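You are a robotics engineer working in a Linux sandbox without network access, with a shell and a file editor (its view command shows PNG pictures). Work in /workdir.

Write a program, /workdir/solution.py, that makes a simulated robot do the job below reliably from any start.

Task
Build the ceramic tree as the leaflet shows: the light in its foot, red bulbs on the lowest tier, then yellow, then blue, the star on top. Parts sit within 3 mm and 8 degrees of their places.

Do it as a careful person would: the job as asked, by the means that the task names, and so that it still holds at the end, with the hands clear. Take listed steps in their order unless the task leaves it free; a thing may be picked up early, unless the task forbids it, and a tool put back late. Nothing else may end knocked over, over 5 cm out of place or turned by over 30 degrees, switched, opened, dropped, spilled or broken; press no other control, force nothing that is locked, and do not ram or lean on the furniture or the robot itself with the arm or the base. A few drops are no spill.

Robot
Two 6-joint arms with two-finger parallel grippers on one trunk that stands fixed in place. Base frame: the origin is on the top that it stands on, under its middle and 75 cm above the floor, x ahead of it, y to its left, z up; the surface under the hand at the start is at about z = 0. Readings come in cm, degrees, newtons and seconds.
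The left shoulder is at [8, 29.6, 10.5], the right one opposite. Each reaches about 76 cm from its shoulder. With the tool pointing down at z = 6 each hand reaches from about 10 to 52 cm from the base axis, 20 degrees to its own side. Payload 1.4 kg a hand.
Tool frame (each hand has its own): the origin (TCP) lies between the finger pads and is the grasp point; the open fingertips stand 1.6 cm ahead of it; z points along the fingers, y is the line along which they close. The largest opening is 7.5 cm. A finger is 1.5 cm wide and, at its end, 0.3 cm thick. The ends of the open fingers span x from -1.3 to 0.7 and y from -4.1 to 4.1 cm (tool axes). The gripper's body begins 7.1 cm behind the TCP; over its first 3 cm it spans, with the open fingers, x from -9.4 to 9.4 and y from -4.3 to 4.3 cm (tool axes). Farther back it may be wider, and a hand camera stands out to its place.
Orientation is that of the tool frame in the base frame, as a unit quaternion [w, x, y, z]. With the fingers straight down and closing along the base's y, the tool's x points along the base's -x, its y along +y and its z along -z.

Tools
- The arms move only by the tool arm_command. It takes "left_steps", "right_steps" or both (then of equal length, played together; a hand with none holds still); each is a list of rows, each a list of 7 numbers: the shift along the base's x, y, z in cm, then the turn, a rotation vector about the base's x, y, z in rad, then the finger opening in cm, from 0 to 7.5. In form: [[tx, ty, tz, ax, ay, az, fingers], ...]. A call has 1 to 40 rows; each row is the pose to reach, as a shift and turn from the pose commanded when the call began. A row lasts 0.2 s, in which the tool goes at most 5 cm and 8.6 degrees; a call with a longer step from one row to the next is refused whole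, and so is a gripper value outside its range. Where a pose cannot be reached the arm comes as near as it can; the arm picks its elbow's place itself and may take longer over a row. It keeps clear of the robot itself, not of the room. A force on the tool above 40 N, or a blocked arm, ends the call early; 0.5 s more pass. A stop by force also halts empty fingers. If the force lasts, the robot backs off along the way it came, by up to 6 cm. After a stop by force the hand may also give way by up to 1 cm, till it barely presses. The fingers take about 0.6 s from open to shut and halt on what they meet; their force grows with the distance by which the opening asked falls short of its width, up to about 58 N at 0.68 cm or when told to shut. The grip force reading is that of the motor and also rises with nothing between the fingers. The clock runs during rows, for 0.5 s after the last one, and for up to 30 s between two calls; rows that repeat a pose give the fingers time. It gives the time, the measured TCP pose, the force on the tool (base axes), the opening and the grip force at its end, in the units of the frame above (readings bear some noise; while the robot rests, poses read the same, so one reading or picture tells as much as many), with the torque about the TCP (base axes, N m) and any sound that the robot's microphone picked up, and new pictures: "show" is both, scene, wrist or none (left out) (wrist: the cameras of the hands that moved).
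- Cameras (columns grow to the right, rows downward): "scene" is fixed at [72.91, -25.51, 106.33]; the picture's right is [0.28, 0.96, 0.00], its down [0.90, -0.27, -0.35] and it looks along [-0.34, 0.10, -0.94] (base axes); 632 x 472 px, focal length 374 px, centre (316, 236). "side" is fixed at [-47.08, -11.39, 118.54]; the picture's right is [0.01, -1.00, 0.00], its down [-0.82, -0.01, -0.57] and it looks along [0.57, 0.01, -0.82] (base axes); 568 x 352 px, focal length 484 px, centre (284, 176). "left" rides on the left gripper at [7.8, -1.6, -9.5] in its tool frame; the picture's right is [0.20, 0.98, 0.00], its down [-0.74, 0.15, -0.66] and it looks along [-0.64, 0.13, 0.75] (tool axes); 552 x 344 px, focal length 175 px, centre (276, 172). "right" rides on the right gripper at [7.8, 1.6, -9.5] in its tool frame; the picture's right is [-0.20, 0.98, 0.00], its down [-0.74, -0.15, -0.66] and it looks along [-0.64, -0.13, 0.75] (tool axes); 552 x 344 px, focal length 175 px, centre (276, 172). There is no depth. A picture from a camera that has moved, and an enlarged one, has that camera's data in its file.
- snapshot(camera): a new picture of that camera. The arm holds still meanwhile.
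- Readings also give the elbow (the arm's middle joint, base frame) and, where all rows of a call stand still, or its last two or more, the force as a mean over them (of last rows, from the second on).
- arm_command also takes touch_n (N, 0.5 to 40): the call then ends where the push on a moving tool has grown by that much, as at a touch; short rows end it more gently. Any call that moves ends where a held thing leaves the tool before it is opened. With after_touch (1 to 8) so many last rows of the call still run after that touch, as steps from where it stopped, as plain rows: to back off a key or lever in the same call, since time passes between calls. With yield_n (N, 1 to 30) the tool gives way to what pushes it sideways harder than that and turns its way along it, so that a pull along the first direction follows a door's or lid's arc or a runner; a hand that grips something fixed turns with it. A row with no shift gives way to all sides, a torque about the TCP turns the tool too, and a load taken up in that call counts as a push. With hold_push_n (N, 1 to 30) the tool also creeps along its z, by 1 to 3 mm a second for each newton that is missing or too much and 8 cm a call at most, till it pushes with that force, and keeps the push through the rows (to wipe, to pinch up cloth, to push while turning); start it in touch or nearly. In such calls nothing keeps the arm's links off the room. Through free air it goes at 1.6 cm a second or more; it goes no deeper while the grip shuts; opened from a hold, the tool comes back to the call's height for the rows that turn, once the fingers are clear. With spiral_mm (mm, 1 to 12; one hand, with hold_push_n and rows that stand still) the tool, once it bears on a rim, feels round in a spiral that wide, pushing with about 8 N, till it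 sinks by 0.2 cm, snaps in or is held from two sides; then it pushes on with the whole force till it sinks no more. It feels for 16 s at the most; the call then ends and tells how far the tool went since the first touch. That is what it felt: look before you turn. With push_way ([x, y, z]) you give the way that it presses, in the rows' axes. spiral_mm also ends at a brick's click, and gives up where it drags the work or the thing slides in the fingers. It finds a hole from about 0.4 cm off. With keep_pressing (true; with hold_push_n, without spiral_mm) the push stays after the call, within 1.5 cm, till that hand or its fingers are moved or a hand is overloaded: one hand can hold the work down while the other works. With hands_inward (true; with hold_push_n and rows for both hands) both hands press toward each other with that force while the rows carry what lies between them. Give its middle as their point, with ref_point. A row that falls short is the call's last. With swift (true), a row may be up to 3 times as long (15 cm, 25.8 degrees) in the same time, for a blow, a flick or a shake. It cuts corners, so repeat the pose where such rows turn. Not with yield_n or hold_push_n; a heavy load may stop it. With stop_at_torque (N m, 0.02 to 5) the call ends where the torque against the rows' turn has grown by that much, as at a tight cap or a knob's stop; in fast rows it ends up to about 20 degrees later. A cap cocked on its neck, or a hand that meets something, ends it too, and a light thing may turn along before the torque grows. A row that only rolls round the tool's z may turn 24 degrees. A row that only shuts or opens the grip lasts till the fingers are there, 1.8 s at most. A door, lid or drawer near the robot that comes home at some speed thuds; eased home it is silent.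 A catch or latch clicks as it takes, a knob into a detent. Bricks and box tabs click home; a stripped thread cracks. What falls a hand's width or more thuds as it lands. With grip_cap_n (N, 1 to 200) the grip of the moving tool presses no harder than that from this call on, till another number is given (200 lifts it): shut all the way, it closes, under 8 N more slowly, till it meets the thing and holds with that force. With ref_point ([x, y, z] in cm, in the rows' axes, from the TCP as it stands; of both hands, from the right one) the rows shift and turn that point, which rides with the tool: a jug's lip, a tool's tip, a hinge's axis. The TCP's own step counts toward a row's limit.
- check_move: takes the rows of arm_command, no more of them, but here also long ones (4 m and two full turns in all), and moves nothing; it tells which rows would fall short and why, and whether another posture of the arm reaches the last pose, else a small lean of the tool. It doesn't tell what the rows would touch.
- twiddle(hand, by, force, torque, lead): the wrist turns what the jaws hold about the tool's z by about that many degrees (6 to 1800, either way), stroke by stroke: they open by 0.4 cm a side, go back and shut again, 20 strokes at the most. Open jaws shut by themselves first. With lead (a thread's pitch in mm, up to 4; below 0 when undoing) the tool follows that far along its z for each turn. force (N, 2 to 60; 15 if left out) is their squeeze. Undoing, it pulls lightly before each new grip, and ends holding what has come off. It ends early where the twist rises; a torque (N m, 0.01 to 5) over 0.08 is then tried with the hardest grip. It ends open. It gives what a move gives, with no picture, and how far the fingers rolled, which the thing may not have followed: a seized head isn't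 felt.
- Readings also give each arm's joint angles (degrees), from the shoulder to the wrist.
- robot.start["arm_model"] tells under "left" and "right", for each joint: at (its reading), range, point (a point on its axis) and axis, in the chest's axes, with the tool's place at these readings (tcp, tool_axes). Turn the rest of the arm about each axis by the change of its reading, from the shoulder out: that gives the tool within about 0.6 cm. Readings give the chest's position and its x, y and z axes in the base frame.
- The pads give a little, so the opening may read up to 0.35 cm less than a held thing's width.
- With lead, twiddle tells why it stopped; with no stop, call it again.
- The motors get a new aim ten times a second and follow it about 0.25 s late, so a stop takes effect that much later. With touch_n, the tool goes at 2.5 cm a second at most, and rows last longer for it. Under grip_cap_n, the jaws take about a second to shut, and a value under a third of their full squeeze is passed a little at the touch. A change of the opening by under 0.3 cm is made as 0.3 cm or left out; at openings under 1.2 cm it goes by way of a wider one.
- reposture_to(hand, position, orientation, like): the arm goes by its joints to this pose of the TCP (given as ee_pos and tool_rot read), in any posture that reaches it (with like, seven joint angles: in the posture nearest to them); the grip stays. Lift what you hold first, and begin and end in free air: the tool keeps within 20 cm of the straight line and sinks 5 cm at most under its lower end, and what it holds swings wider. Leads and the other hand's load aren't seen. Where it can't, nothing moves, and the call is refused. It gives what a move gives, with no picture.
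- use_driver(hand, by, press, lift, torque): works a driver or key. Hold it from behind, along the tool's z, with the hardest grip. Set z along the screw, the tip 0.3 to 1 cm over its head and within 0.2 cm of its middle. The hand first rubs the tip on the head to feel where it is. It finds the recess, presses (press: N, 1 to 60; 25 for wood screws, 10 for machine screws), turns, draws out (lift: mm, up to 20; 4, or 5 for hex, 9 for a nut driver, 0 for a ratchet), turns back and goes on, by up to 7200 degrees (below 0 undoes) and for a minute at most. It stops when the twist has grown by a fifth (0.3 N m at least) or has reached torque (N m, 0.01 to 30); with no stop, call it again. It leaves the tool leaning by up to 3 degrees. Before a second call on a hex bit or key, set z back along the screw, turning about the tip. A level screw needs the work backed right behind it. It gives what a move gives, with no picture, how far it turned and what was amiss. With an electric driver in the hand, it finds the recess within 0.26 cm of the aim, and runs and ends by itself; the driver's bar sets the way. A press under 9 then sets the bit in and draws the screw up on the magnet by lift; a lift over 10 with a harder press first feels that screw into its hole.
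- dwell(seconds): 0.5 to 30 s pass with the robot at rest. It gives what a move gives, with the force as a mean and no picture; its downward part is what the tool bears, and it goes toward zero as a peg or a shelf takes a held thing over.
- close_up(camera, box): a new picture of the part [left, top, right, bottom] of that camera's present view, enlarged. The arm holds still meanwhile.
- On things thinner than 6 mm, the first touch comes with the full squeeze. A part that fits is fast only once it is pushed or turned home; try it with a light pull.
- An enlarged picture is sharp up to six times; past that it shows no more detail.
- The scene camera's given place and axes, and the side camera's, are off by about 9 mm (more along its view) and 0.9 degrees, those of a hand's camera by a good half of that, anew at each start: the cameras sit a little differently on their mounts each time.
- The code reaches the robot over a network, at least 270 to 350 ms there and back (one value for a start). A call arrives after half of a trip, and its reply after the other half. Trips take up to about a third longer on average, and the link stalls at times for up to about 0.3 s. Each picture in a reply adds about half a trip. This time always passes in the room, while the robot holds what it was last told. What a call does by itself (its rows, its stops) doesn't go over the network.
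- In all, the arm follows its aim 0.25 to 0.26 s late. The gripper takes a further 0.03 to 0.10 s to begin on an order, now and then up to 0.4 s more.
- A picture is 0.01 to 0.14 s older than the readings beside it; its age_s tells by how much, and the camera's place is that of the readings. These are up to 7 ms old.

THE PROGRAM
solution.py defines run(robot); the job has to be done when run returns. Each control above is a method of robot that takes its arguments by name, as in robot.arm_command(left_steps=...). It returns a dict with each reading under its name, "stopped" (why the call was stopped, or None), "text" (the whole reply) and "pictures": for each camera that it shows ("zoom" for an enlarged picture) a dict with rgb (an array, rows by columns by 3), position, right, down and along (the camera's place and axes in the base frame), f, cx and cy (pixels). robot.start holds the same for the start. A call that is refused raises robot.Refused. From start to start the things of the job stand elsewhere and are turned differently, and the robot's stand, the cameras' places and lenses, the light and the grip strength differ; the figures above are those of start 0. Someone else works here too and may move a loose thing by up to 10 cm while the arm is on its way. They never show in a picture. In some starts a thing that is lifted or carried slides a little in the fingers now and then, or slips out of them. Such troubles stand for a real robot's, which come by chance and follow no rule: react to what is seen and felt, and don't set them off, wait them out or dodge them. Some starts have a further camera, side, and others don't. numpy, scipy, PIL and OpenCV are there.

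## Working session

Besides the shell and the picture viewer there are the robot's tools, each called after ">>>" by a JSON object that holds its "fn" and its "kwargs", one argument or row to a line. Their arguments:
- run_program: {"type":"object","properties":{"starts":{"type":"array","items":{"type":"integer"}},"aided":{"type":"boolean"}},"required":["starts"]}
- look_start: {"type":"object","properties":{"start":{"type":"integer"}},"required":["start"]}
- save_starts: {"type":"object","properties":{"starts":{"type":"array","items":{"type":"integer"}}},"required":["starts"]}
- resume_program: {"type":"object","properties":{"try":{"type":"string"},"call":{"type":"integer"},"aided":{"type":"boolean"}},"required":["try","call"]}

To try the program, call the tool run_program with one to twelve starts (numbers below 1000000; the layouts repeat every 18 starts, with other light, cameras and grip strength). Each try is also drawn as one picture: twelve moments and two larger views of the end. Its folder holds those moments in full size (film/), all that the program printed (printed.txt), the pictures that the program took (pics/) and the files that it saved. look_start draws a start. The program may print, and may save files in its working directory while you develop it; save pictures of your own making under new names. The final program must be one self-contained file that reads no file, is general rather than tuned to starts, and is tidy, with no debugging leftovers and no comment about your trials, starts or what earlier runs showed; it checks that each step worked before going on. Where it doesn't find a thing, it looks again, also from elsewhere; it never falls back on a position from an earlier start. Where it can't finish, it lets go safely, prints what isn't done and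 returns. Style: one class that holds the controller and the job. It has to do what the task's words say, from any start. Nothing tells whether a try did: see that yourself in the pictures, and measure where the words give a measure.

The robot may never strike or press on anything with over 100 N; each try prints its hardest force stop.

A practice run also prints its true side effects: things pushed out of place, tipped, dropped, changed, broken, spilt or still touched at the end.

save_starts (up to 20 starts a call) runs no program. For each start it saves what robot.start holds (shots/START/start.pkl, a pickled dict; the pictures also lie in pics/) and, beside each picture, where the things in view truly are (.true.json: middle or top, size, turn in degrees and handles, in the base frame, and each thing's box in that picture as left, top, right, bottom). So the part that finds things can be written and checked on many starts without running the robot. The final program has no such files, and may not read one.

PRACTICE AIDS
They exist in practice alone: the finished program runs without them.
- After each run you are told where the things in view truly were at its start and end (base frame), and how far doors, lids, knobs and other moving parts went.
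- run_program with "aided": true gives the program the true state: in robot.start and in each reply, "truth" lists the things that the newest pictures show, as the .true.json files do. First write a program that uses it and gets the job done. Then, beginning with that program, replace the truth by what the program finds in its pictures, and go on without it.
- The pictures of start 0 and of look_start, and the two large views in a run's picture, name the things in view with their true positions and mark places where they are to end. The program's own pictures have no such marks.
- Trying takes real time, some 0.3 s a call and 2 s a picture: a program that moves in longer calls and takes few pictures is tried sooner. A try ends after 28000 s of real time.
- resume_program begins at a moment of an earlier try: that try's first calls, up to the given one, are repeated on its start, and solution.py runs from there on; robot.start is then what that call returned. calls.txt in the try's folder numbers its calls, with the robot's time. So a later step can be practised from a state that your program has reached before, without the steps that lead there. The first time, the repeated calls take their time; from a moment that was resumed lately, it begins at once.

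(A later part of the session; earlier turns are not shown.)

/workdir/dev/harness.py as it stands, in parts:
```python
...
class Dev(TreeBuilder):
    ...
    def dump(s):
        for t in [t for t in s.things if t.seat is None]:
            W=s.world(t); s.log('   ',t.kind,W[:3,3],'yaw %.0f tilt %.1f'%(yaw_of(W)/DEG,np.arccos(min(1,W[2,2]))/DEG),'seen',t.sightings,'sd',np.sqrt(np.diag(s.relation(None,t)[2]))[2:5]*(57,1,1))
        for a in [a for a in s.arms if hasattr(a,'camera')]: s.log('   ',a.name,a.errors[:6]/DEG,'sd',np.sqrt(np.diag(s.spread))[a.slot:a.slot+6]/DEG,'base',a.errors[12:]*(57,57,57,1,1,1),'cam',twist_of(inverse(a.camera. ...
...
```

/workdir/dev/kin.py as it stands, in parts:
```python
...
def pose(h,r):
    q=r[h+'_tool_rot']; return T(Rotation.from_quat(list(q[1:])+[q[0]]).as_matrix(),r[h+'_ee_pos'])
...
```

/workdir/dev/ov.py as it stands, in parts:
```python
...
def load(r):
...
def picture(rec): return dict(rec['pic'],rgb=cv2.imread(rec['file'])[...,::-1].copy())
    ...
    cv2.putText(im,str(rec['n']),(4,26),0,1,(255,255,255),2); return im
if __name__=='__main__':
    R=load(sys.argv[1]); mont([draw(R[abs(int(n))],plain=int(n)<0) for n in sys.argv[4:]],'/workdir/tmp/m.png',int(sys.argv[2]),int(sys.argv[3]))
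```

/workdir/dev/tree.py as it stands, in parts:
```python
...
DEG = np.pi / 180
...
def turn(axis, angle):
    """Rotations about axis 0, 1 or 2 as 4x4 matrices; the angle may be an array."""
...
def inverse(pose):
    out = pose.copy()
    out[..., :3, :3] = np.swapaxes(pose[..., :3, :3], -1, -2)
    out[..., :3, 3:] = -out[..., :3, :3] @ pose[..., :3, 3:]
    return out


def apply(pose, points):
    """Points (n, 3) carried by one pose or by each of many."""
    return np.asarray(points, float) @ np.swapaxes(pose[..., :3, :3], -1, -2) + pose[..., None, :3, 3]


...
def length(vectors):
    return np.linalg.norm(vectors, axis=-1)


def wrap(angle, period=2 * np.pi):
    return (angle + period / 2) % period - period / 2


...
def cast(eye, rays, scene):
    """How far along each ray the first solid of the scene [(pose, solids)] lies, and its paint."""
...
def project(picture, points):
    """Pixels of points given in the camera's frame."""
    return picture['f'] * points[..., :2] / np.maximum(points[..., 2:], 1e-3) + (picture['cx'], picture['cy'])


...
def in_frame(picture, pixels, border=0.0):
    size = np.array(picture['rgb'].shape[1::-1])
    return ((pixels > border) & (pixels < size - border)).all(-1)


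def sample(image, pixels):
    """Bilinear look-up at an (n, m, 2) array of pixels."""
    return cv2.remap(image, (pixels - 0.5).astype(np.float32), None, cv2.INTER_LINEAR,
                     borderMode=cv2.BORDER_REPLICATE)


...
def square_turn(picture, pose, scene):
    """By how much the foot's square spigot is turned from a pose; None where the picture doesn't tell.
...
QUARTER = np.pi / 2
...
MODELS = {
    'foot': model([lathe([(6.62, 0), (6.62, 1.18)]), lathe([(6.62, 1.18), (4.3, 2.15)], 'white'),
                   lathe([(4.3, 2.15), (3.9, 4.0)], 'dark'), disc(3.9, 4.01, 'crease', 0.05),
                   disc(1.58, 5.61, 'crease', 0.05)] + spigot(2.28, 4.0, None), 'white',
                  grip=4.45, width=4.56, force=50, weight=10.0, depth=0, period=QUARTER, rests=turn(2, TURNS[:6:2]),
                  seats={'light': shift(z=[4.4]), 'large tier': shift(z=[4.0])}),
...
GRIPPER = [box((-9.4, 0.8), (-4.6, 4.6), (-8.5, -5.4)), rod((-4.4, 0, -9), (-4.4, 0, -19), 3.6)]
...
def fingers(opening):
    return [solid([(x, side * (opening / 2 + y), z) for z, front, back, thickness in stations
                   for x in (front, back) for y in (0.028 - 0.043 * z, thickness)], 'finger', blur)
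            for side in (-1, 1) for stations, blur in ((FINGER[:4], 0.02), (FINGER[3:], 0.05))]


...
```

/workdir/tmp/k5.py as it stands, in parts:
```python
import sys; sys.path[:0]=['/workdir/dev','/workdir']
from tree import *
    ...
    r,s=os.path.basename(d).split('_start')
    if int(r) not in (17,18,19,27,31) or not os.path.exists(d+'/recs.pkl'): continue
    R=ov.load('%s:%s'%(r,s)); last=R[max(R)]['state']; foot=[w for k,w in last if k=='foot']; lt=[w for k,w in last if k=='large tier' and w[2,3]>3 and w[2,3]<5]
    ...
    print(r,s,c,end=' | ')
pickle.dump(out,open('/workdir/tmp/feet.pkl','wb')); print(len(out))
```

```bash
cd /workdir; export OMP_NUM_THREADS=1 OPENBLAS_NUM_THREADS=1; sed -i 's/not in (17,18,19,27,31)/not in (18,19,27,31)/; s/R=ov.load(.%s:%s.%(r,s)); last/R=ov.load("%s:%s"%(r,s))\n    if not R: continue\n    last/' tmp/k5.py; python3 tmp/k5.py
cat > tmp/k6.py <<'E'
import sys; sys.path[:0]=['/workdir/dev','/workdir']
from tree import *
import pickle,time
S=pickle.load(open('/workdir/tmp/feet.pkl','rb'))
def scene_of(s): return [(p,MODELS[k].solids) for k,p in s['scene']]+[(p,fingers(max(w,0))+GRIPPER) for p,w in s['hands']]
def edge_turn(picture,pose,scene,P):
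    scale=picture['f']/length(pose[:3,3])
    t=np.linspace(-1,1,17); h=P['h']
    one=np.ones(17)
    # edges of one side: top, base, corner; with the direction in which each may be off
    edges=np.array([np.c_[(h-P['c'])*one,1.9*t,P['top']*one],np.c_[h*one,2.0*t,4.0*one],np.c_[(h-P['v'])*one,(h-P['v'])*one,4.7+0.6*t]])
    yaws=np.arange(0,360,1.5)*DEG
    local=apply(turn(2,yaws),edges.reshape(-1,3))
    pts=apply(pose,local.reshape(-1,3)); px=project(picture,pts)
    eye=inverse(pose)[:3,3]
    shown=in_frame(picture,px,3)&(cast(np.zeros(3),pts,scene)[0]>length(pts))
    shown=shown.reshape(len(yaws),3,17); px=px.reshape(len(yaws),3,17,2)
    facing=np.cos(yaws)*eye[0]+np.sin(yaws)*eye[1]>h
    shown[:,1]&=facing[:,None]; shown[:,2]&=(facing|np.roll(facing,-60))[:,None]
    way=px[:,:,-1]-px[:,:,0]; L=length(way); normal=way[...,::-1]*(1,-1)/L[...,None]
    shade=cv2.GaussianBlur(np.log(np.float32(picture['rgb']).sum(2)+30),(0,0),max(0.6,P['b']*scale))
    slopes=np.stack(np.gradient(shade)[::-1],-1)*max(1,scale/20); slopes=np.float32(slopes/(length(slopes)[...,None]+P['eps']))
    best=0
    for off in np.arange(-P['r'],P['r']+1e-6,0.04)*scale:
        g=sample(slopes,(px+off*normal[:,:,None]).reshape(-1,17,2)).reshape(px.shape)
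        al=(g*normal[:,:,None]).sum(-1); tg=(g*(way/L[...,None])[:,:,None]).sum(-1)
        v=np.maximum(abs((al*shown).mean(-1))-P['k']*(abs(tg)*shown).mean(-1),0)
        best=np.maximum(best,v)
    score=(best**P['pw']*(L/scale)**P['lw']).sum(1).reshape(4,-1).sum(0)
    k=score.argmax(); far=abs(wrap((np.arange(60)-k)*1.5,90))>12
    return wrap(k*1.5*DEG,QUARTER),score[k],score[far].max()
if __name__=='__main__':
  P=dict(h=2.28,c=0.08,top=5.52,v=0.05,b=0.035,eps=0.03,r=0.12,k=1.0,pw=2,lw=1)
  for a in sys.argv[1:]: k,v=a.split('='); P[k]=float(v)
  rows=[]; t=time.time()
  for s in S[::2]:
    sc=scene_of(s); a,p,q=edge_turn(s['pic'],s['pose'],sc,P)
    if 'old' not in s: o=square_turn(s['pic'],s['pose'],sc) if len(sys.argv)<2 else None
    eye=inverse(s['pose'])[:3,3]-(0,0,5)
    rows.append((s['scale'],np.arcsin(eye[2]/length(eye))/DEG,a/DEG,p,q,np.nan if o is None else o/DEG,s['cam'] in('left','right')))
  R=np.array(rows); print('t',(time.time()-t)/len(R)); pickle.dump(R,open('/workdir/tmp/R.pkl','wb'))
  for hand in (1,0):
   for lo,hi in ((7,12),(12,16),(16,24),(24,99)):
    m=(R[:,0]>=lo)&(R[:,0]<hi)&(R[:,6]==hand)
    if not m.any(): continue
    r=R[m]; ok=abs(r[:,2])<4.6; s='%d s%d-%d n%d right %d old %d/%d wrong'%(hand,lo,hi,m.sum(),ok.sum(),(abs(r[:,5])<4.6).sum(),(abs(r[:,5])>=4.6).sum())
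    for ra,pm in ((1.5,0.5),(2,1),(3,1)):
        acc=(r[:,3]>ra*r[:,4])&(r[:,3]>pm); s+=' | acc %d bad %d'%(acc.sum(),(acc&~ok).sum())
    print(s,'sd %.1f'%r[ok,2].std())
E
python3 tmp/k6.py
```

```text
018 18 0 | 018 19 8 | 018 21 0 | 018 22 0 | 018 25 5 | 018 26 10 | 018 27 0 | 018 28 7 | 018 29 0 | 018 30 24 | 018 31 13 | 018 32 5 | 019 36 0 | 019 37 5 | 019 38 5 | 019 39 6 | 019 40 7 | 019 43 6 | 019 44 5 | 019 45 11 | 019 46 13 | 019 48 7 | 019 49 16 | 019 50 7 | 027 54 4 | 027 56 7 | 027 57 6 | 027 59 18 | 027 60 6 | 027 63 16 | 027 64 15 | 027 67 17 | 031 77 16 | 031 78 27 | 292
t 0.026006990916108433
1 s7-12 n17 right 17 old 0/0 wrong | acc 17 bad 0 | acc 17 bad 0 | acc 14 bad 0 sd 1.4
1 s12-16 n14 right 14 old 13/0 wrong | acc 14 bad 0 | acc 14 bad 0 | acc 14 bad 0 sd 0.9
1 s16-24 n20 right 19 old 3/1 wrong | acc 20 bad 1 | acc 20 bad 1 | acc 20 bad 1 sd 1.3
1 s24-99 n50 right 49 old 47/1 wrong | acc 48 bad 1 | acc 48 bad 1 | acc 48 bad 1 sd 0.8
0 s7-12 n45 right 41 old 0/0 wrong | acc 36 bad 2 | acc 34 bad 2 | acc 33 bad 2 sd 1.6
```

```bash
cd /workdir; wc -l dev/p*.py; cat dev/p7_plan.py dev/p8_hands.py
```

```text
   379 dev/p1_geom.py
   259 dev/p2_things.py
   222 dev/p3_filter.py
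   316 dev/p4_vision.py
   190 dev/p5_motion.py
   114 dev/p6_job.py
   101 dev/p7_plan.py
   189 dev/p8_hands.py
   177 dev/p9_job.py
  1947 total

    # ------------------------------------------------------------ planning

    @staticmethod
    def turns_for(pose, period):
        """The turns about its own axis at which a part at a pose can be gripped."""
        return np.arange(0, 2 * np.pi - DEG, period or (np.pi if pose[2, 2] < 0.5 else TURNS[1]))

    def grips(self, part, poses, gape, focus):
        """The cost of having the hand on a part at some poses, by arm, tilt and pose."""
        tools = grasp(part, poses, TILTS.reshape(-1, *(poses.ndim - 2) * [1]))
        return np.array([self.strain(arm, tools, part.width + gape, focus, part.depth + 3, weight=part.weight)
                         for arm in self.arms])

    def stations(self, part, host, poses, seat=None):
        """Poses at one place where a part may be put; at each it may be turned in all the ways that look alike."""
        final = seat is not None
        turns = TURNS[::6] if final and part.period else self.turns_for(poses[0], part.period)
        seats = poses[:, None] @ turn(2, turns)
        places = self.world(host) @ seats
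        focus = places[0, 0, :3, 3] + Z * (part.depth + 0.3) if host and part.radius < 2.5 else None
        costs = np.max([self.grips(part, places @ turn(2, key * part.period), part.parting if final else GAPE, focus)
                        .min(-1) for key in range(part.keys if final else 1)], 0)
        end_on = 3 * np.exp(-(TILTS / DEG + 39) ** 2 / 18 ** 2) * (part.pegged and host is not None)
        return [SimpleNamespace(host=host, seats=seats[k], seat=seat, focus=focus, costs=costs[..., k] + end_on,
                                onward=0.0 if final else np.inf) for k in range(len(poses))]

    def seatings(self, arm, station):
        """The cost of each way in which the part can be turned at a station, held as it is."""
        part = arm.held.model
        poses = shift(z=0.4) @ self.world(station.host) @ station.seats @ inverse(arm.held.pose)
        return self.strain(arm, poses, part.width + part.parting, station.focus, part.depth + 1.5, weight=part.weight)

    def free_spots(self, radius, moving):
        """Bare places of the table among those where things have stood, with the room around each."""
        spots = GROUND[self.on_table(GROUND, radius + 2)]
        edges = ConvexHull(self.places).equations
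        spots = spots[(spots[:, :2] @ edges[:, :2].T + edges[:, 2]).max(1) < 2]
        obstacles = [(self.world(thing), thing.solids) for thing in self.things if thing is not moving]
        obstacles += [(np.eye(4), STAND)] + [(arm.frames[0], LIMBS[0]) for arm in self.arms]
        room = np.min([gaps(spots[:, None], np.zeros(1), *pair, radius + 6) for pair in obstacles], 0) - radius
        return spots[room > 1.5, :2], room[room > 1.5]

    def reaches(self, spots):
        """For each arm how far some spots on the table lie from its base."""
        return np.array([length(spots - arm.base[:2, 3]) for arm in self.arms])

    def unhandiness(self, spots):
        """For each arm how ill some spots suit it to work at: too near, too far or too close to the stand."""
        return ((self.reaches(spots) - 35) / 5.5) ** 2 + (np.maximum(28 - length(spots), 0) / 4) ** 2

    def stops(self, thing):
        """Places where a part may wait to be taken in another way or by the other hand."""
        part, board, stops = thing.model, self.one('board'), []
        rests = part.rests[part.rests[:, 2, 2] < 0.5] if part.pegged else part.rests
        if board and part.pegged:
            others = np.array([self.world(other)[:3, 3] for other in self.things if other not in (thing, board)])
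            for hole in shift(*board.model.holes[::2].T, BOARD_TOP - part.depth):
                if length(others - (board.pose @ hole)[:3, 3]).min() > 3:
                    stops += self.stations(part, board, hole[None])
        if len(rests):
            spots, room = self.free_spots(max(part.radius, 3.0), thing)
            costs = np.array([(1, 0), (0, 1), (1, 1)]) @ self.unhandiness(spots) - room
            for k in np.unique(np.argsort(costs)[:, :2]):
                stops += self.stations(part, None, shift(*spots[k]) @ rests)
        return stops

    def first_grips(self, thing):
        """The cost of taking a part where it is, by arm and tilt; past failures shuffle the choice."""
        pose, part = self.world(thing), thing.model
        costs = self.grips(part, pose @ turn(2, self.turns_for(pose, part.period)), GAPE, self.top_of(thing)).min(-1)
        return costs + thing.failures * (1 + 2 * self.dice.random(costs.shape))

    def legs(self, thing, stations):
        """For each station the cheapest way of bringing a part there."""
        if thing.parent in self.arms:
            ways = [(self.seatings(thing.parent, station).min(), thing.parent, None) for station in stations]
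        else:
            totals = self.first_grips(thing) + [station.costs for station in stations]
            best = [np.unravel_index(total.argmin(), total.shape) for total in totals]
            ways = [(total.min(), self.arms[arm], TILTS[tilt]) for total, (arm, tilt) in zip(totals, best)]
        return [SimpleNamespace(thing=thing, station=station, cost=cost + station.onward, arm=arm, tilt=tilt)
                for station, (cost, arm, tilt) in zip(stations, ways)]

    def plan(self, things, goals):
        """The first leg of the cheapest way from one of some parts to one of some stations, or None.

        A part that has failed to go in as it is held is put down first.
        """
        direct = cheapest(leg for thing in things for leg in self.legs(thing, goals))
        stuck = things[0].parent in self.arms and things[0].failures > 1
        if direct and direct.cost < 2 * LEG and not stuck:
            return direct
        stops = self.stops(things[0])
        for _ in range(3):
            ahead = np.min([station.costs + station.onward for station in goals + stops], 0)
            for stop in stops:
                stop.onward = LEG + (stop.costs + ahead).min()
        relayed = cheapest(leg for thing in things for leg in self.legs(thing, stops)) if stops else None
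        return relayed if relayed and stuck else cheapest((direct, relayed))

    # ------------------------------------------------------------ picking and placing

    def steer(self, arm, move, goal, look, tolerance):
        """Moves to the pose that goal() gives and corrects by sight till the tool is there."""
        for attempt in range(7):
            if length(twist_of(inverse(arm.pose) @ goal())[:3]) > 40 * DEG:
                break
            move(arm, goal())
            if not look():
                raise RuntimeError(f'the {arm.name} hand has lost sight of its work')
            miss = goal()[:3, 3] - arm.pose[:3, 3]
            if length(miss[:2]) < tolerance + 0.02 * attempt and abs(miss[2]) < 0.12 + tolerance + 0.04 * attempt:
                return
        self.relax(arm)
        raise RuntimeError(f'the {arm.name} arm does not come to its aim')

    def pick(self, arm, thing, tilt):
        """Takes a part, lifts it and sees how it sits in the fingers."""
        part, opening = thing.model, min(7.5, thing.model.width + GAPE)

        def look():
            return self.look(arm, [thing], self.outline_points(thing), 1.2)

        for attempt in range(3):
            pose = self.world(thing)
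            turns = self.turns_for(pose, part.period)
            poses = grasp(part, pose @ turn(2, turns), tilt)
            cost = self.strain(arm, poses, opening, self.top_of(thing), 3)
            cost += 0.3 * Rotation.from_matrix((inverse(arm.pose) @ poses)[:, :3, :3]).magnitude()
            if not np.isfinite(cost.min()):
                raise RuntimeError(f'the {thing.kind} cannot be gripped that way')
            self.nudge(thing, turns[cost.argmin()] * np.eye(6)[2])
            above = self.highest(arm, poses[cost.argmin()], 6)
            if attempt and length(twist_of(inverse(arm.pose) @ above) * (8, 8, 8, 1, 1, 1)) < 2.5:
                break
            self.travel(arm, above, opening)
            if not self.look(arm, [thing]) and not look():
                self.lose(thing)
                self.look(arm, [])
                raise RuntimeError(f'the {thing.kind} is not where it was')
        clear = self.top_of(thing)[2] - above[2, 3] + 7.4
        for move, height, tolerance in ((self.slide, clear, 0.3), (self.alight, 0.0, 0.13)):
            self.steer(arm, move, lambda: self.highest(arm, grasp(part, self.world(thing), tilt), height), look,
                       tolerance)
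        self.grip(arm, part.force)
        if not -0.5 < arm.width - part.width < 0.2 + 0.1 * part.width:
            self.release(arm, opening)
            raise RuntimeError(f'the fingers have missed the {thing.kind}')
        self.take_over(arm, thing)
        self.lift(arm, 6)
        look()

    def tug(self, tier):
        """Pulls in a tier that stands too far for a grip: a rolled hand, its camera off the table, pinches a socket."""
        arm = self.arms[self.reaches(tier.pose[:2, 3]).argmin()]
        heading = np.arctan2(*(tier.pose - arm.base)[1::-1, 3])
        away = turn(2, heading)[:3, 0]
        swings, tilts, rolls = np.mgrid[-30:31:7.5, 45:66:2.5, -45:46:7.5].reshape(3, -1) * DEG
        holds = attitude(heading + swings, tilts) @ turn(2, rolls) @ shift(-FINGER[0, 1], 0, -FINGER[0, 0])
        for _ in range(2):
            poses = shift(*apply(tier.pose, tier.model.sockets).T[:2], 1.2)[:, None] @ holds
            cost = self.strain(arm, poses, 2.4, room=-0.15) + 12 * rolls ** 2
            cost[joint_margin(solve_joints(arm.base, shift(*0.4 * away) @ poses)) < 3 * DEG] = np.inf
            for pulled in (TUG / 2, TUG):
                left = np.isfinite(cost)
                cost[left] += self.strain(arm, shift(*-pulled * away) @ poses[left], 2.4, room=-0.15)
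            if not np.isfinite(cost.min()):
                raise LookupError(f'the {tier.kind} is out of reach')
            hold = inverse(tier.pose) @ poses.reshape(-1, 4, 4)[cost.argmin()]
            self.travel(arm, shift(*3 * (Z - away)) @ tier.pose @ hold, 2.4)
            self.look(arm, [tier])
        self.steer(arm, self.slide, lambda: shift(*0.5 * Z - 1.5 * away) @ tier.pose @ hold,
                   lambda: self.look(arm, [tier], self.outline_points(tier), 1.2), 0.2)
        self.follow(arm, solve_joints(arm.base, shift(*np.outer(away, np.arange(-1.5, 0.4, 0.3))) @ shift(z=-1.8)
                                      @ tier.pose @ hold), free=False)
        self.grip(arm, 20)
        self.attempt(self.slide, arm, shift(*0.8 * Z - TUG * away) @ arm.pose, 0.8, False)
        self.release(arm, 2.4)
        self.lift(arm, 6)
        self.lose(tier)
        self.look(arm, [])

    def put(self, arm, station):
        """Brings the held part to a station, lets it go there and makes sure that it sits."""
        thing, part, host = arm.held, arm.held.model, station.host
        keyed, error = part.keys > 1 and station.seat is not None, np.zeros(3)
        for attempt in range(8 if keyed else 5):
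            if keyed or not attempt:
                seat = self.approach(arm, station, not attempt)
            height = self.lower(arm, host, seat, error)
            if height < 0.2 + (0.22 if part.pegged else 0.1) * part.depth + 0.03 * attempt:
                break
            self.lift(arm, 1.2)
            self.loosen(thing, slack(part, 2, 0.04))
            error = np.r_[self.dice.normal(size=2) * 0.05 * (attempt // part.keys), 0]
            if keyed:
                self.nudge(thing, part.period * np.eye(6)[2])
            elif part.pegged and height > part.depth - 0.4:
                ray = self.world(thing)[:3, 3] - self.world(arm.camera)[:3, 3]
                error[:2] += np.clip(0.7 * ray[:2] / ray[2] * (part.depth - 0.07 - height), -0.17, 0.17)
        else:
            raise RuntimeError(f'the {thing.kind} does not go into its place')
        self.hand_over(thing, host, seat)
        self.release(arm, part.width + part.parting)
        self.lift(arm, part.height - part.grip + 2)
        self.confirm(arm, thing, seat)
        thing.seat = station.seat

    def approach(self, arm, station, first):
        """Brings the held part over a station, turned the handiest way; gives its seat there."""
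        thing, part, host = arm.held, arm.held.model, station.host
        depth = part.depth if host else 0.0
        cost = self.seatings(arm, station)
        if not np.isfinite(cost.min()):
            raise RuntimeError(f'the {thing.kind} cannot be put down as it is held')
        seat = station.seats[cost.argmin()]
        if host and first and part.radius > 2.5:
            self.look_past(arm, host, shift(z=depth + 4) @ self.world(host) @ seat @ inverse(thing.pose))
        self.travel(arm, self.highest(arm, self.world(host) @ seat @ inverse(thing.pose), depth + 4))
        if host:
            self.behold(arm, self.work(thing, host), self.work_points(thing, host, seat))
        return seat

    def look_past(self, arm, host, pose):
        """Sees the host from a place beside a pose over it, where the wide part in the hand doesn't hide it."""
        camera, part = arm.camera, arm.held.model
        offsets = np.concatenate([turn(2, TURNS[::2])[:, :3, 0] * (part.radius + room) for room in (2, 5, 9)])
        dips = np.array([0, 20])[:, None] * DEG
        poses = shift(*offsets.T) @ pose @ turn(1, dips)
        marks = apply(inverse(poses @ camera.pose), self.outline_points(host)[::5])
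        hand = [(self.relation(camera, body)[0], body.solids) for body in (arm, arm.held)]
        free = cast(np.zeros(3), marks.reshape(-1, 3), hand)[0].reshape(marks.shape[:-1]) > length(marks)
        shown = free & in_frame(camera.picture, project(camera.picture, marks), 15)
        cost = self.strain(arm, poses, part.width) + 0.3 * length(offsets) + 8 * dips - 20 * shown.mean(-1)
        if np.isfinite(cost.min()):
            self.travel(arm, poses.reshape(-1, 4, 4)[cost.argmin()])
            self.behold(arm, [host, arm.held], np.vstack([self.outline_points(host), self.outline_points(arm.held)]))

    def behold(self, arm, targets, points):
        """Makes sure of the held part and of its host, which is sought anew if it has gone."""
        if self.look(arm, targets, points, 3) or self.look(arm, targets):
            return
        if len(targets) > 1 and self.look(arm, targets[1:]):
            self.refind(targets[0])
        raise RuntimeError(f'the {arm.name} hand does not see its work')

    @staticmethod
    def work(thing, host):
        """What has to show while a part is steered; a wide one hides its host."""
        return [host, thing] if host and thing.model.radius < 2.5 else [thing]

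    def work_points(self, thing, host, seat):
        """What a picture has to hold while a part is steered to a seat."""
        around = apply(self.world(host) @ seat, [(x, y, thing.model.depth) for x in (-3, 3) for y in (-3, 3)])
        return np.vstack([self.outline_points(thing), around])

    def lower(self, arm, host, seat, error):
        """Steers the held part over a seat, allowing for an error of the eye, and lowers it.

        Gives the height above the seat at which it has come to a stand.
        """
        thing = arm.held
        depth = thing.model.depth if host else 0.0

        def look():
            return self.look(arm, self.work(thing, host), self.work_points(thing, host, seat), 1.2) or host is None

        def height():
            return self.world(thing)[2, 3] - (self.world(host) @ seat)[2, 3]

        def hover():
            return shift(*Z * (depth + 0.45) - error) @ self.world(host) @ seat @ inverse(thing.pose)

        self.steer(arm, self.alight if host else self.slide, hover, look, 0.07 if host else 0.5)
        self.probe(thing, host, seat, 'aligned')
        self.slide(arm, shift(z=-height() - 0.2) @ arm.pose, 0.3, free=False)
        self.probe(thing, host, seat, 'down')
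        return height()

    def confirm(self, arm, thing, seat):
        """Sees that a part just let go of sits where it should."""
        if not self.look(arm, [thing], self.outline_points(thing), 2) and not self.inspect(thing):
            self.lose(thing)
            raise RuntimeError(f'the {thing.kind} has not stayed in its place')
        self.probe(thing, thing.parent, seat, 'released')
        offset = twist_of(inverse(thing.pose) @ seat)
        if length(offset[:2]) > 7 * DEG or length(offset[3:]) > (0.4 if thing.parent else 1.0):
            raise RuntimeError(f'the {thing.kind} does not sit right')
        self.pin(thing, seat)
```

```bash
cd /workdir; cat dev/p9_job.py; cat tmp/k6.py
```

```text
    # ------------------------------------------------------------ the job

    def refind(self, thing):
        """Seeks a host that is not where it was; a bare one is forgotten and found like any other part."""
        root = self.root(thing)
        if not any(guest.seat is not None for guest in self.guests(root)):
            return self.lose(root)
        for double in [other for other in self.things if other.kind == root.kind and other is not root]:
            self.forget(double)
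        self.loosen(root, self.resting_spread(root, 4.0, 30))
        for arm in self.arms:
            self.park(arm)
        for view in self.close_ups(thing, 2.5):
            self.locate(view, thing)
        self.inspect(thing)

    def close_ups(self, thing, zoom):
        """Enlarged pictures of a thing from the fixed cameras."""
        for camera in self.cameras:
            if camera.parent is None:
                middle = project(camera.picture, apply(inverse(camera.pose), [self.top_of(thing)]))[0]
                yield self.shoot(camera, middle, zoom)

    def empty_seats(self, kind, host_kind):
        host = self.one(host_kind)
        taken = [guest.seat for guest in self.guests(host) if guest.kind == kind] if host else []
        return [seat for seat in range(len(MODELS[host_kind].seats[kind])) if seat not in taken]

    def undone(self):
        return [step for step in STEPS if self.empty_seats(*step)]

    def next_leg(self, kind, host):
        held = [arm.held for arm in self.arms if arm.held]
        goals = [goal for seat in self.empty_seats(kind, host.kind)
                 for goal in self.stations(MODELS[kind], host, host.model.seats[kind][[seat]], seat)]
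        return self.plan(held or self.loose(kind), goals)

    def advance(self, kind, host_kind):
        """Carries one part one leg of its way toward a seat of this step."""
        host = self.one(host_kind)
        for arm in self.arms:
            if arm.held and arm.held.kind != kind:
                return self.set_aside(arm)
        if host is None or not self.loose(kind):
            return self.search(kind if host else host_kind)
        if host_kind == 'foot' and not any(arm.held for arm in self.arms):
            self.square_up(host)
        leg = self.resiting(host) or self.next_leg(kind, host) or self.making_way(kind, host)
        if leg is None:
            for thing in self.loose(kind):
                if kind.endswith('tier') and thing.parent is None and self.reaches(thing.pose[:2, 3]).min() > 68:
                    return self.tug(thing)
            self.look_anew(kind)
            raise LookupError(f'no {kind} can be brought to its place')
        leg.thing.failures += 1
        if leg.arm.held is None:
            self.pick(leg.arm, leg.thing, leg.tilt)
        self.put(leg.arm, leg.station)
        leg.thing.failures -= 1

    def making_way(self, kind, host):
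        """The leg that takes away a loose part which keeps those of a kind from their seats, or None."""
        if any(arm.held for arm in self.arms):
            return None
        spots = np.array([self.world(thing)[:3, 3] for thing in self.loose(kind) + [host]])
        others = [thing for other in set(KIT[1:]) - {kind} for thing in self.loose(other)]
        for other in sorted(others, key=lambda thing: length(spots - self.world(thing)[:3, 3]).min())[:5]:
            self.things.remove(other)
            blocks = self.next_leg(kind, host) is not None
            self.things.append(other)
            stops = self.stops(other) if blocks else []
            for stop in stops:
                place = (self.world(stop.host) @ stop.seats[0])[:3, 3]
                stop.onward = max(0.0, 22 - length(spots - place).min()) ** 2 / 5
            if leg := cheapest(self.legs(other, stops) if stops else ()):
                return leg
        return None

    def look_anew(self, kind):
        """Forgets the loose parts of a kind and looks at their places from close by, in case they were misread."""
        for thing in [thing for thing in self.loose(kind) if thing.parent not in self.arms]:
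            point = self.top_of(thing)
            arm = self.visit(point, (20, 26, 34))
            self.lose(thing)
            if arm:
                self.look(arm, [], [point], 3 + 2 * thing.model.radius)

    def resiting(self, foot):
        """The leg that takes a bare foot from an unhandy place to one where the hands get all around the tree."""
        if foot.parent or self.guests(foot) or foot.failures > 1 or any(arm.held for arm in self.arms):
            return None
        present = self.unhandiness(foot.pose[:2, 3]).min()
        if present < LEG:
            return None
        stops = self.stops(foot)
        for stop in stops:
            unhandiness = self.unhandiness(stop.seats[0, :2, 3]).min()
            stop.onward = unhandiness if unhandiness < present - LEG / 2 else np.inf
        return cheapest(self.legs(foot, stops))

    def recover(self):
        """Gets the hands free of whatever they are near, after a step that went wrong."""
        for arm in self.arms:
            if self.has_lost(arm):
                self.lose(arm.held)
                self.release(arm, 3.0)
            if self.clearances(arm, arm.joints[None], arm.width, arm.held).min() < 2:
                self.lift(arm, 4)

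    def audit(self):
        """Looks the finished tree over; a bulb or the star that is gone from it has to be put in again."""
        pegs = [(thing, thing.sightings) for thing in self.things if thing.model.pegged and thing.seat is not None]
        for arm in self.arms:
            self.park(arm)
        for view in self.close_ups(self.one('medium tier'), 4):
            self.study(view)
        for thing, sightings in pegs:
            if thing.sightings == sightings and self.inspect(thing) is False:
                self.lose(thing)

    def attempt(self, step, *arguments):
        """Runs a step; gives the trouble that has cut it short, or None."""
        try:
            step(*arguments)
        except (RuntimeError, LookupError, ValueError, self.robot.Refused) as trouble:
            print(f'Trouble: {trouble}.')
            return trouble
        return None

    def work_through(self):
        """Does the steps that are left, recovering from mishaps as long as there is some progress."""
        mishaps = 0
        while self.undone() and mishaps < 14:
            seated = sum(thing.seat is not None for thing in self.things)
            trouble = self.attempt(self.advance, *self.undone()[0])
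            if trouble:
                self.attempt(self.recover)
            mishaps += 5 if isinstance(trouble, LookupError) else 1
            mishaps *= sum(thing.seat is not None for thing in self.things) <= seated

    def set_aside(self, arm):
        """Puts what a hand still holds in a free place."""
        stops = self.stops(arm.held)
        costs = [self.seatings(arm, stop).min() for stop in stops]
        if not np.isfinite(costs).any():
            raise LookupError(f'there is no place for the {arm.held.kind}')
        self.put(arm, stops[np.argmin(costs)])

    def set_down(self, arm):
        """Lowers what a hand still holds straight down till it touches, and lets it go there."""
        drop = self.outline_points(arm.held)[:, 2].min() + 0.3
        self.attempt(lambda: self.follow(arm, self.line(arm, shift(z=-drop) @ arm.pose, 0.5), False, touch_n=8))
        self.lose(arm.held)
        self.release(arm, arm.width + GAPE)
        self.lift(arm, 5)

    def build(self):
        """The whole job; it ends with the hands empty and clear, and tells what is left undone."""
        self.attempt(self.explore)
        self.work_through()
        if not self.undone():
            self.attempt(self.audit)
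            self.work_through()
        for arm in self.arms:
            for way in (self.set_aside, self.set_down):
                if arm.held:
                    self.attempt(way, arm)
            self.attempt(self.park, arm)
        for kind, host_kind in self.undone():
            print(f'Not done: {len(self.empty_seats(kind, host_kind))} x {kind} on the {host_kind}.')
        if not self.undone():
            print('The tree is built.')


def run(robot):
    TreeBuilder(robot).build()
import sys; sys.path[:0]=['/workdir/dev','/workdir']
from tree import *
import pickle,time
S=pickle.load(open('/workdir/tmp/feet.pkl','rb'))
def scene_of(s): return [(p,MODELS[k].solids) for k,p in s['scene']]+[(p,fingers(max(w,0))+GRIPPER) for p,w in s['hands']]
def edge_turn(picture,pose,scene,P):
    scale=picture['f']/length(pose[:3,3])
    t=np.linspace(-1,1,17); h=P['h']
    one=np.ones(17)
    # edges of one side: top, base, corner; with the direction in which each may be off
    edges=np.array([np.c_[(h-P['c'])*one,1.9*t,P['top']*one],np.c_[h*one,2.0*t,4.0*one],np.c_[(h-P['v'])*one,(h-P['v'])*one,4.7+0.6*t]])
    yaws=np.arange(0,360,1.5)*DEG
    local=apply(turn(2,yaws),edges.reshape(-1,3))
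    pts=apply(pose,local.reshape(-1,3)); px=project(picture,pts)
    eye=inverse(pose)[:3,3]
    shown=in_frame(picture,px,3)&(cast(np.zeros(3),pts,scene)[0]>length(pts))
    shown=shown.reshape(len(yaws),3,17); px=px.reshape(len(yaws),3,17,2)
    facing=np.cos(yaws)*eye[0]+np.sin(yaws)*eye[1]>h
    shown[:,1]&=facing[:,None]; shown[:,2]&=(facing|np.roll(facing,-60))[:,None]
    way=px[:,:,-1]-px[:,:,0]; L=length(way); normal=way[...,::-1]*(1,-1)/L[...,None]
    shade=cv2.GaussianBlur(np.log(np.float32(picture['rgb']).sum(2)+30),(0,0),max(0.6,P['b']*scale))
    slopes=np.stack(np.gradient(shade)[::-1],-1)*max(1,scale/20); slopes=np.float32(slopes/(length(slopes)[...,None]+P['eps']))
    best=0
    for off in np.arange(-P['r'],P['r']+1e-6,0.04)*scale:
        g=sample(slopes,(px+off*normal[:,:,None]).reshape(-1,17,2)).reshape(px.shape)
        al=(g*normal[:,:,None]).sum(-1); tg=(g*(way/L[...,None])[:,:,None]).sum(-1)
        v=np.maximum(abs((al*shown).mean(-1))-P['k']*(abs(tg)*shown).mean(-1),0)
        best=np.maximum(best,v)
    score=(best**P['pw']*(L/scale)**P['lw']).sum(1).reshape(4,-1).sum(0)
    k=score.argmax(); far=abs(wrap((np.arange(60)-k)*1.5,90))>12
    return wrap(k*1.5*DEG,QUARTER),score[k],score[far].max()
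if __name__=='__main__':
  P=dict(h=2.28,c=0.08,top=5.52,v=0.05,b=0.035,eps=0.03,r=0.12,k=1.0,pw=2,lw=1)
  for a in sys.argv[1:]: k,v=a.split('='); P[k]=float(v)
  rows=[]; t=time.time()
  for s in S[::2]:
    sc=scene_of(s); a,p,q=edge_turn(s['pic'],s['pose'],sc,P)
    if 'old' not in s: o=square_turn(s['pic'],s['pose'],sc) if len(sys.argv)<2 else None
    eye=inverse(s['pose'])[:3,3]-(0,0,5)
    rows.append((s['scale'],np.arcsin(eye[2]/length(eye))/DEG,a/DEG,p,q,np.nan if o is None else o/DEG,s['cam'] in('left','right')))
  R=np.array(rows); print('t',(time.time()-t)/len(R)); pickle.dump(R,open('/workdir/tmp/R.pkl','wb'))
  for hand in (1,0):
   for lo,hi in ((7,12),(12,16),(16,24),(24,99)):
    m=(R[:,0]>=lo)&(R[:,0]<hi)&(R[:,6]==hand)
    if not m.any(): continue
    r=R[m]; ok=abs(r[:,2])<4.6; s='%d s%d-%d n%d right %d old %d/%d wrong'%(hand,lo,hi,m.sum(),ok.sum(),(abs(r[:,5])<4.6).sum(),(abs(r[:,5])>=4.6).sum())
    for ra,pm in ((1.5,0.5),(2,1),(3,1)):
        acc=(r[:,3]>ra*r[:,4])&(r[:,3]>pm); s+=' | acc %d bad %d'%(acc.sum(),(acc&~ok).sum())
    print(s,'sd %.1f'%r[ok,2].std())
```

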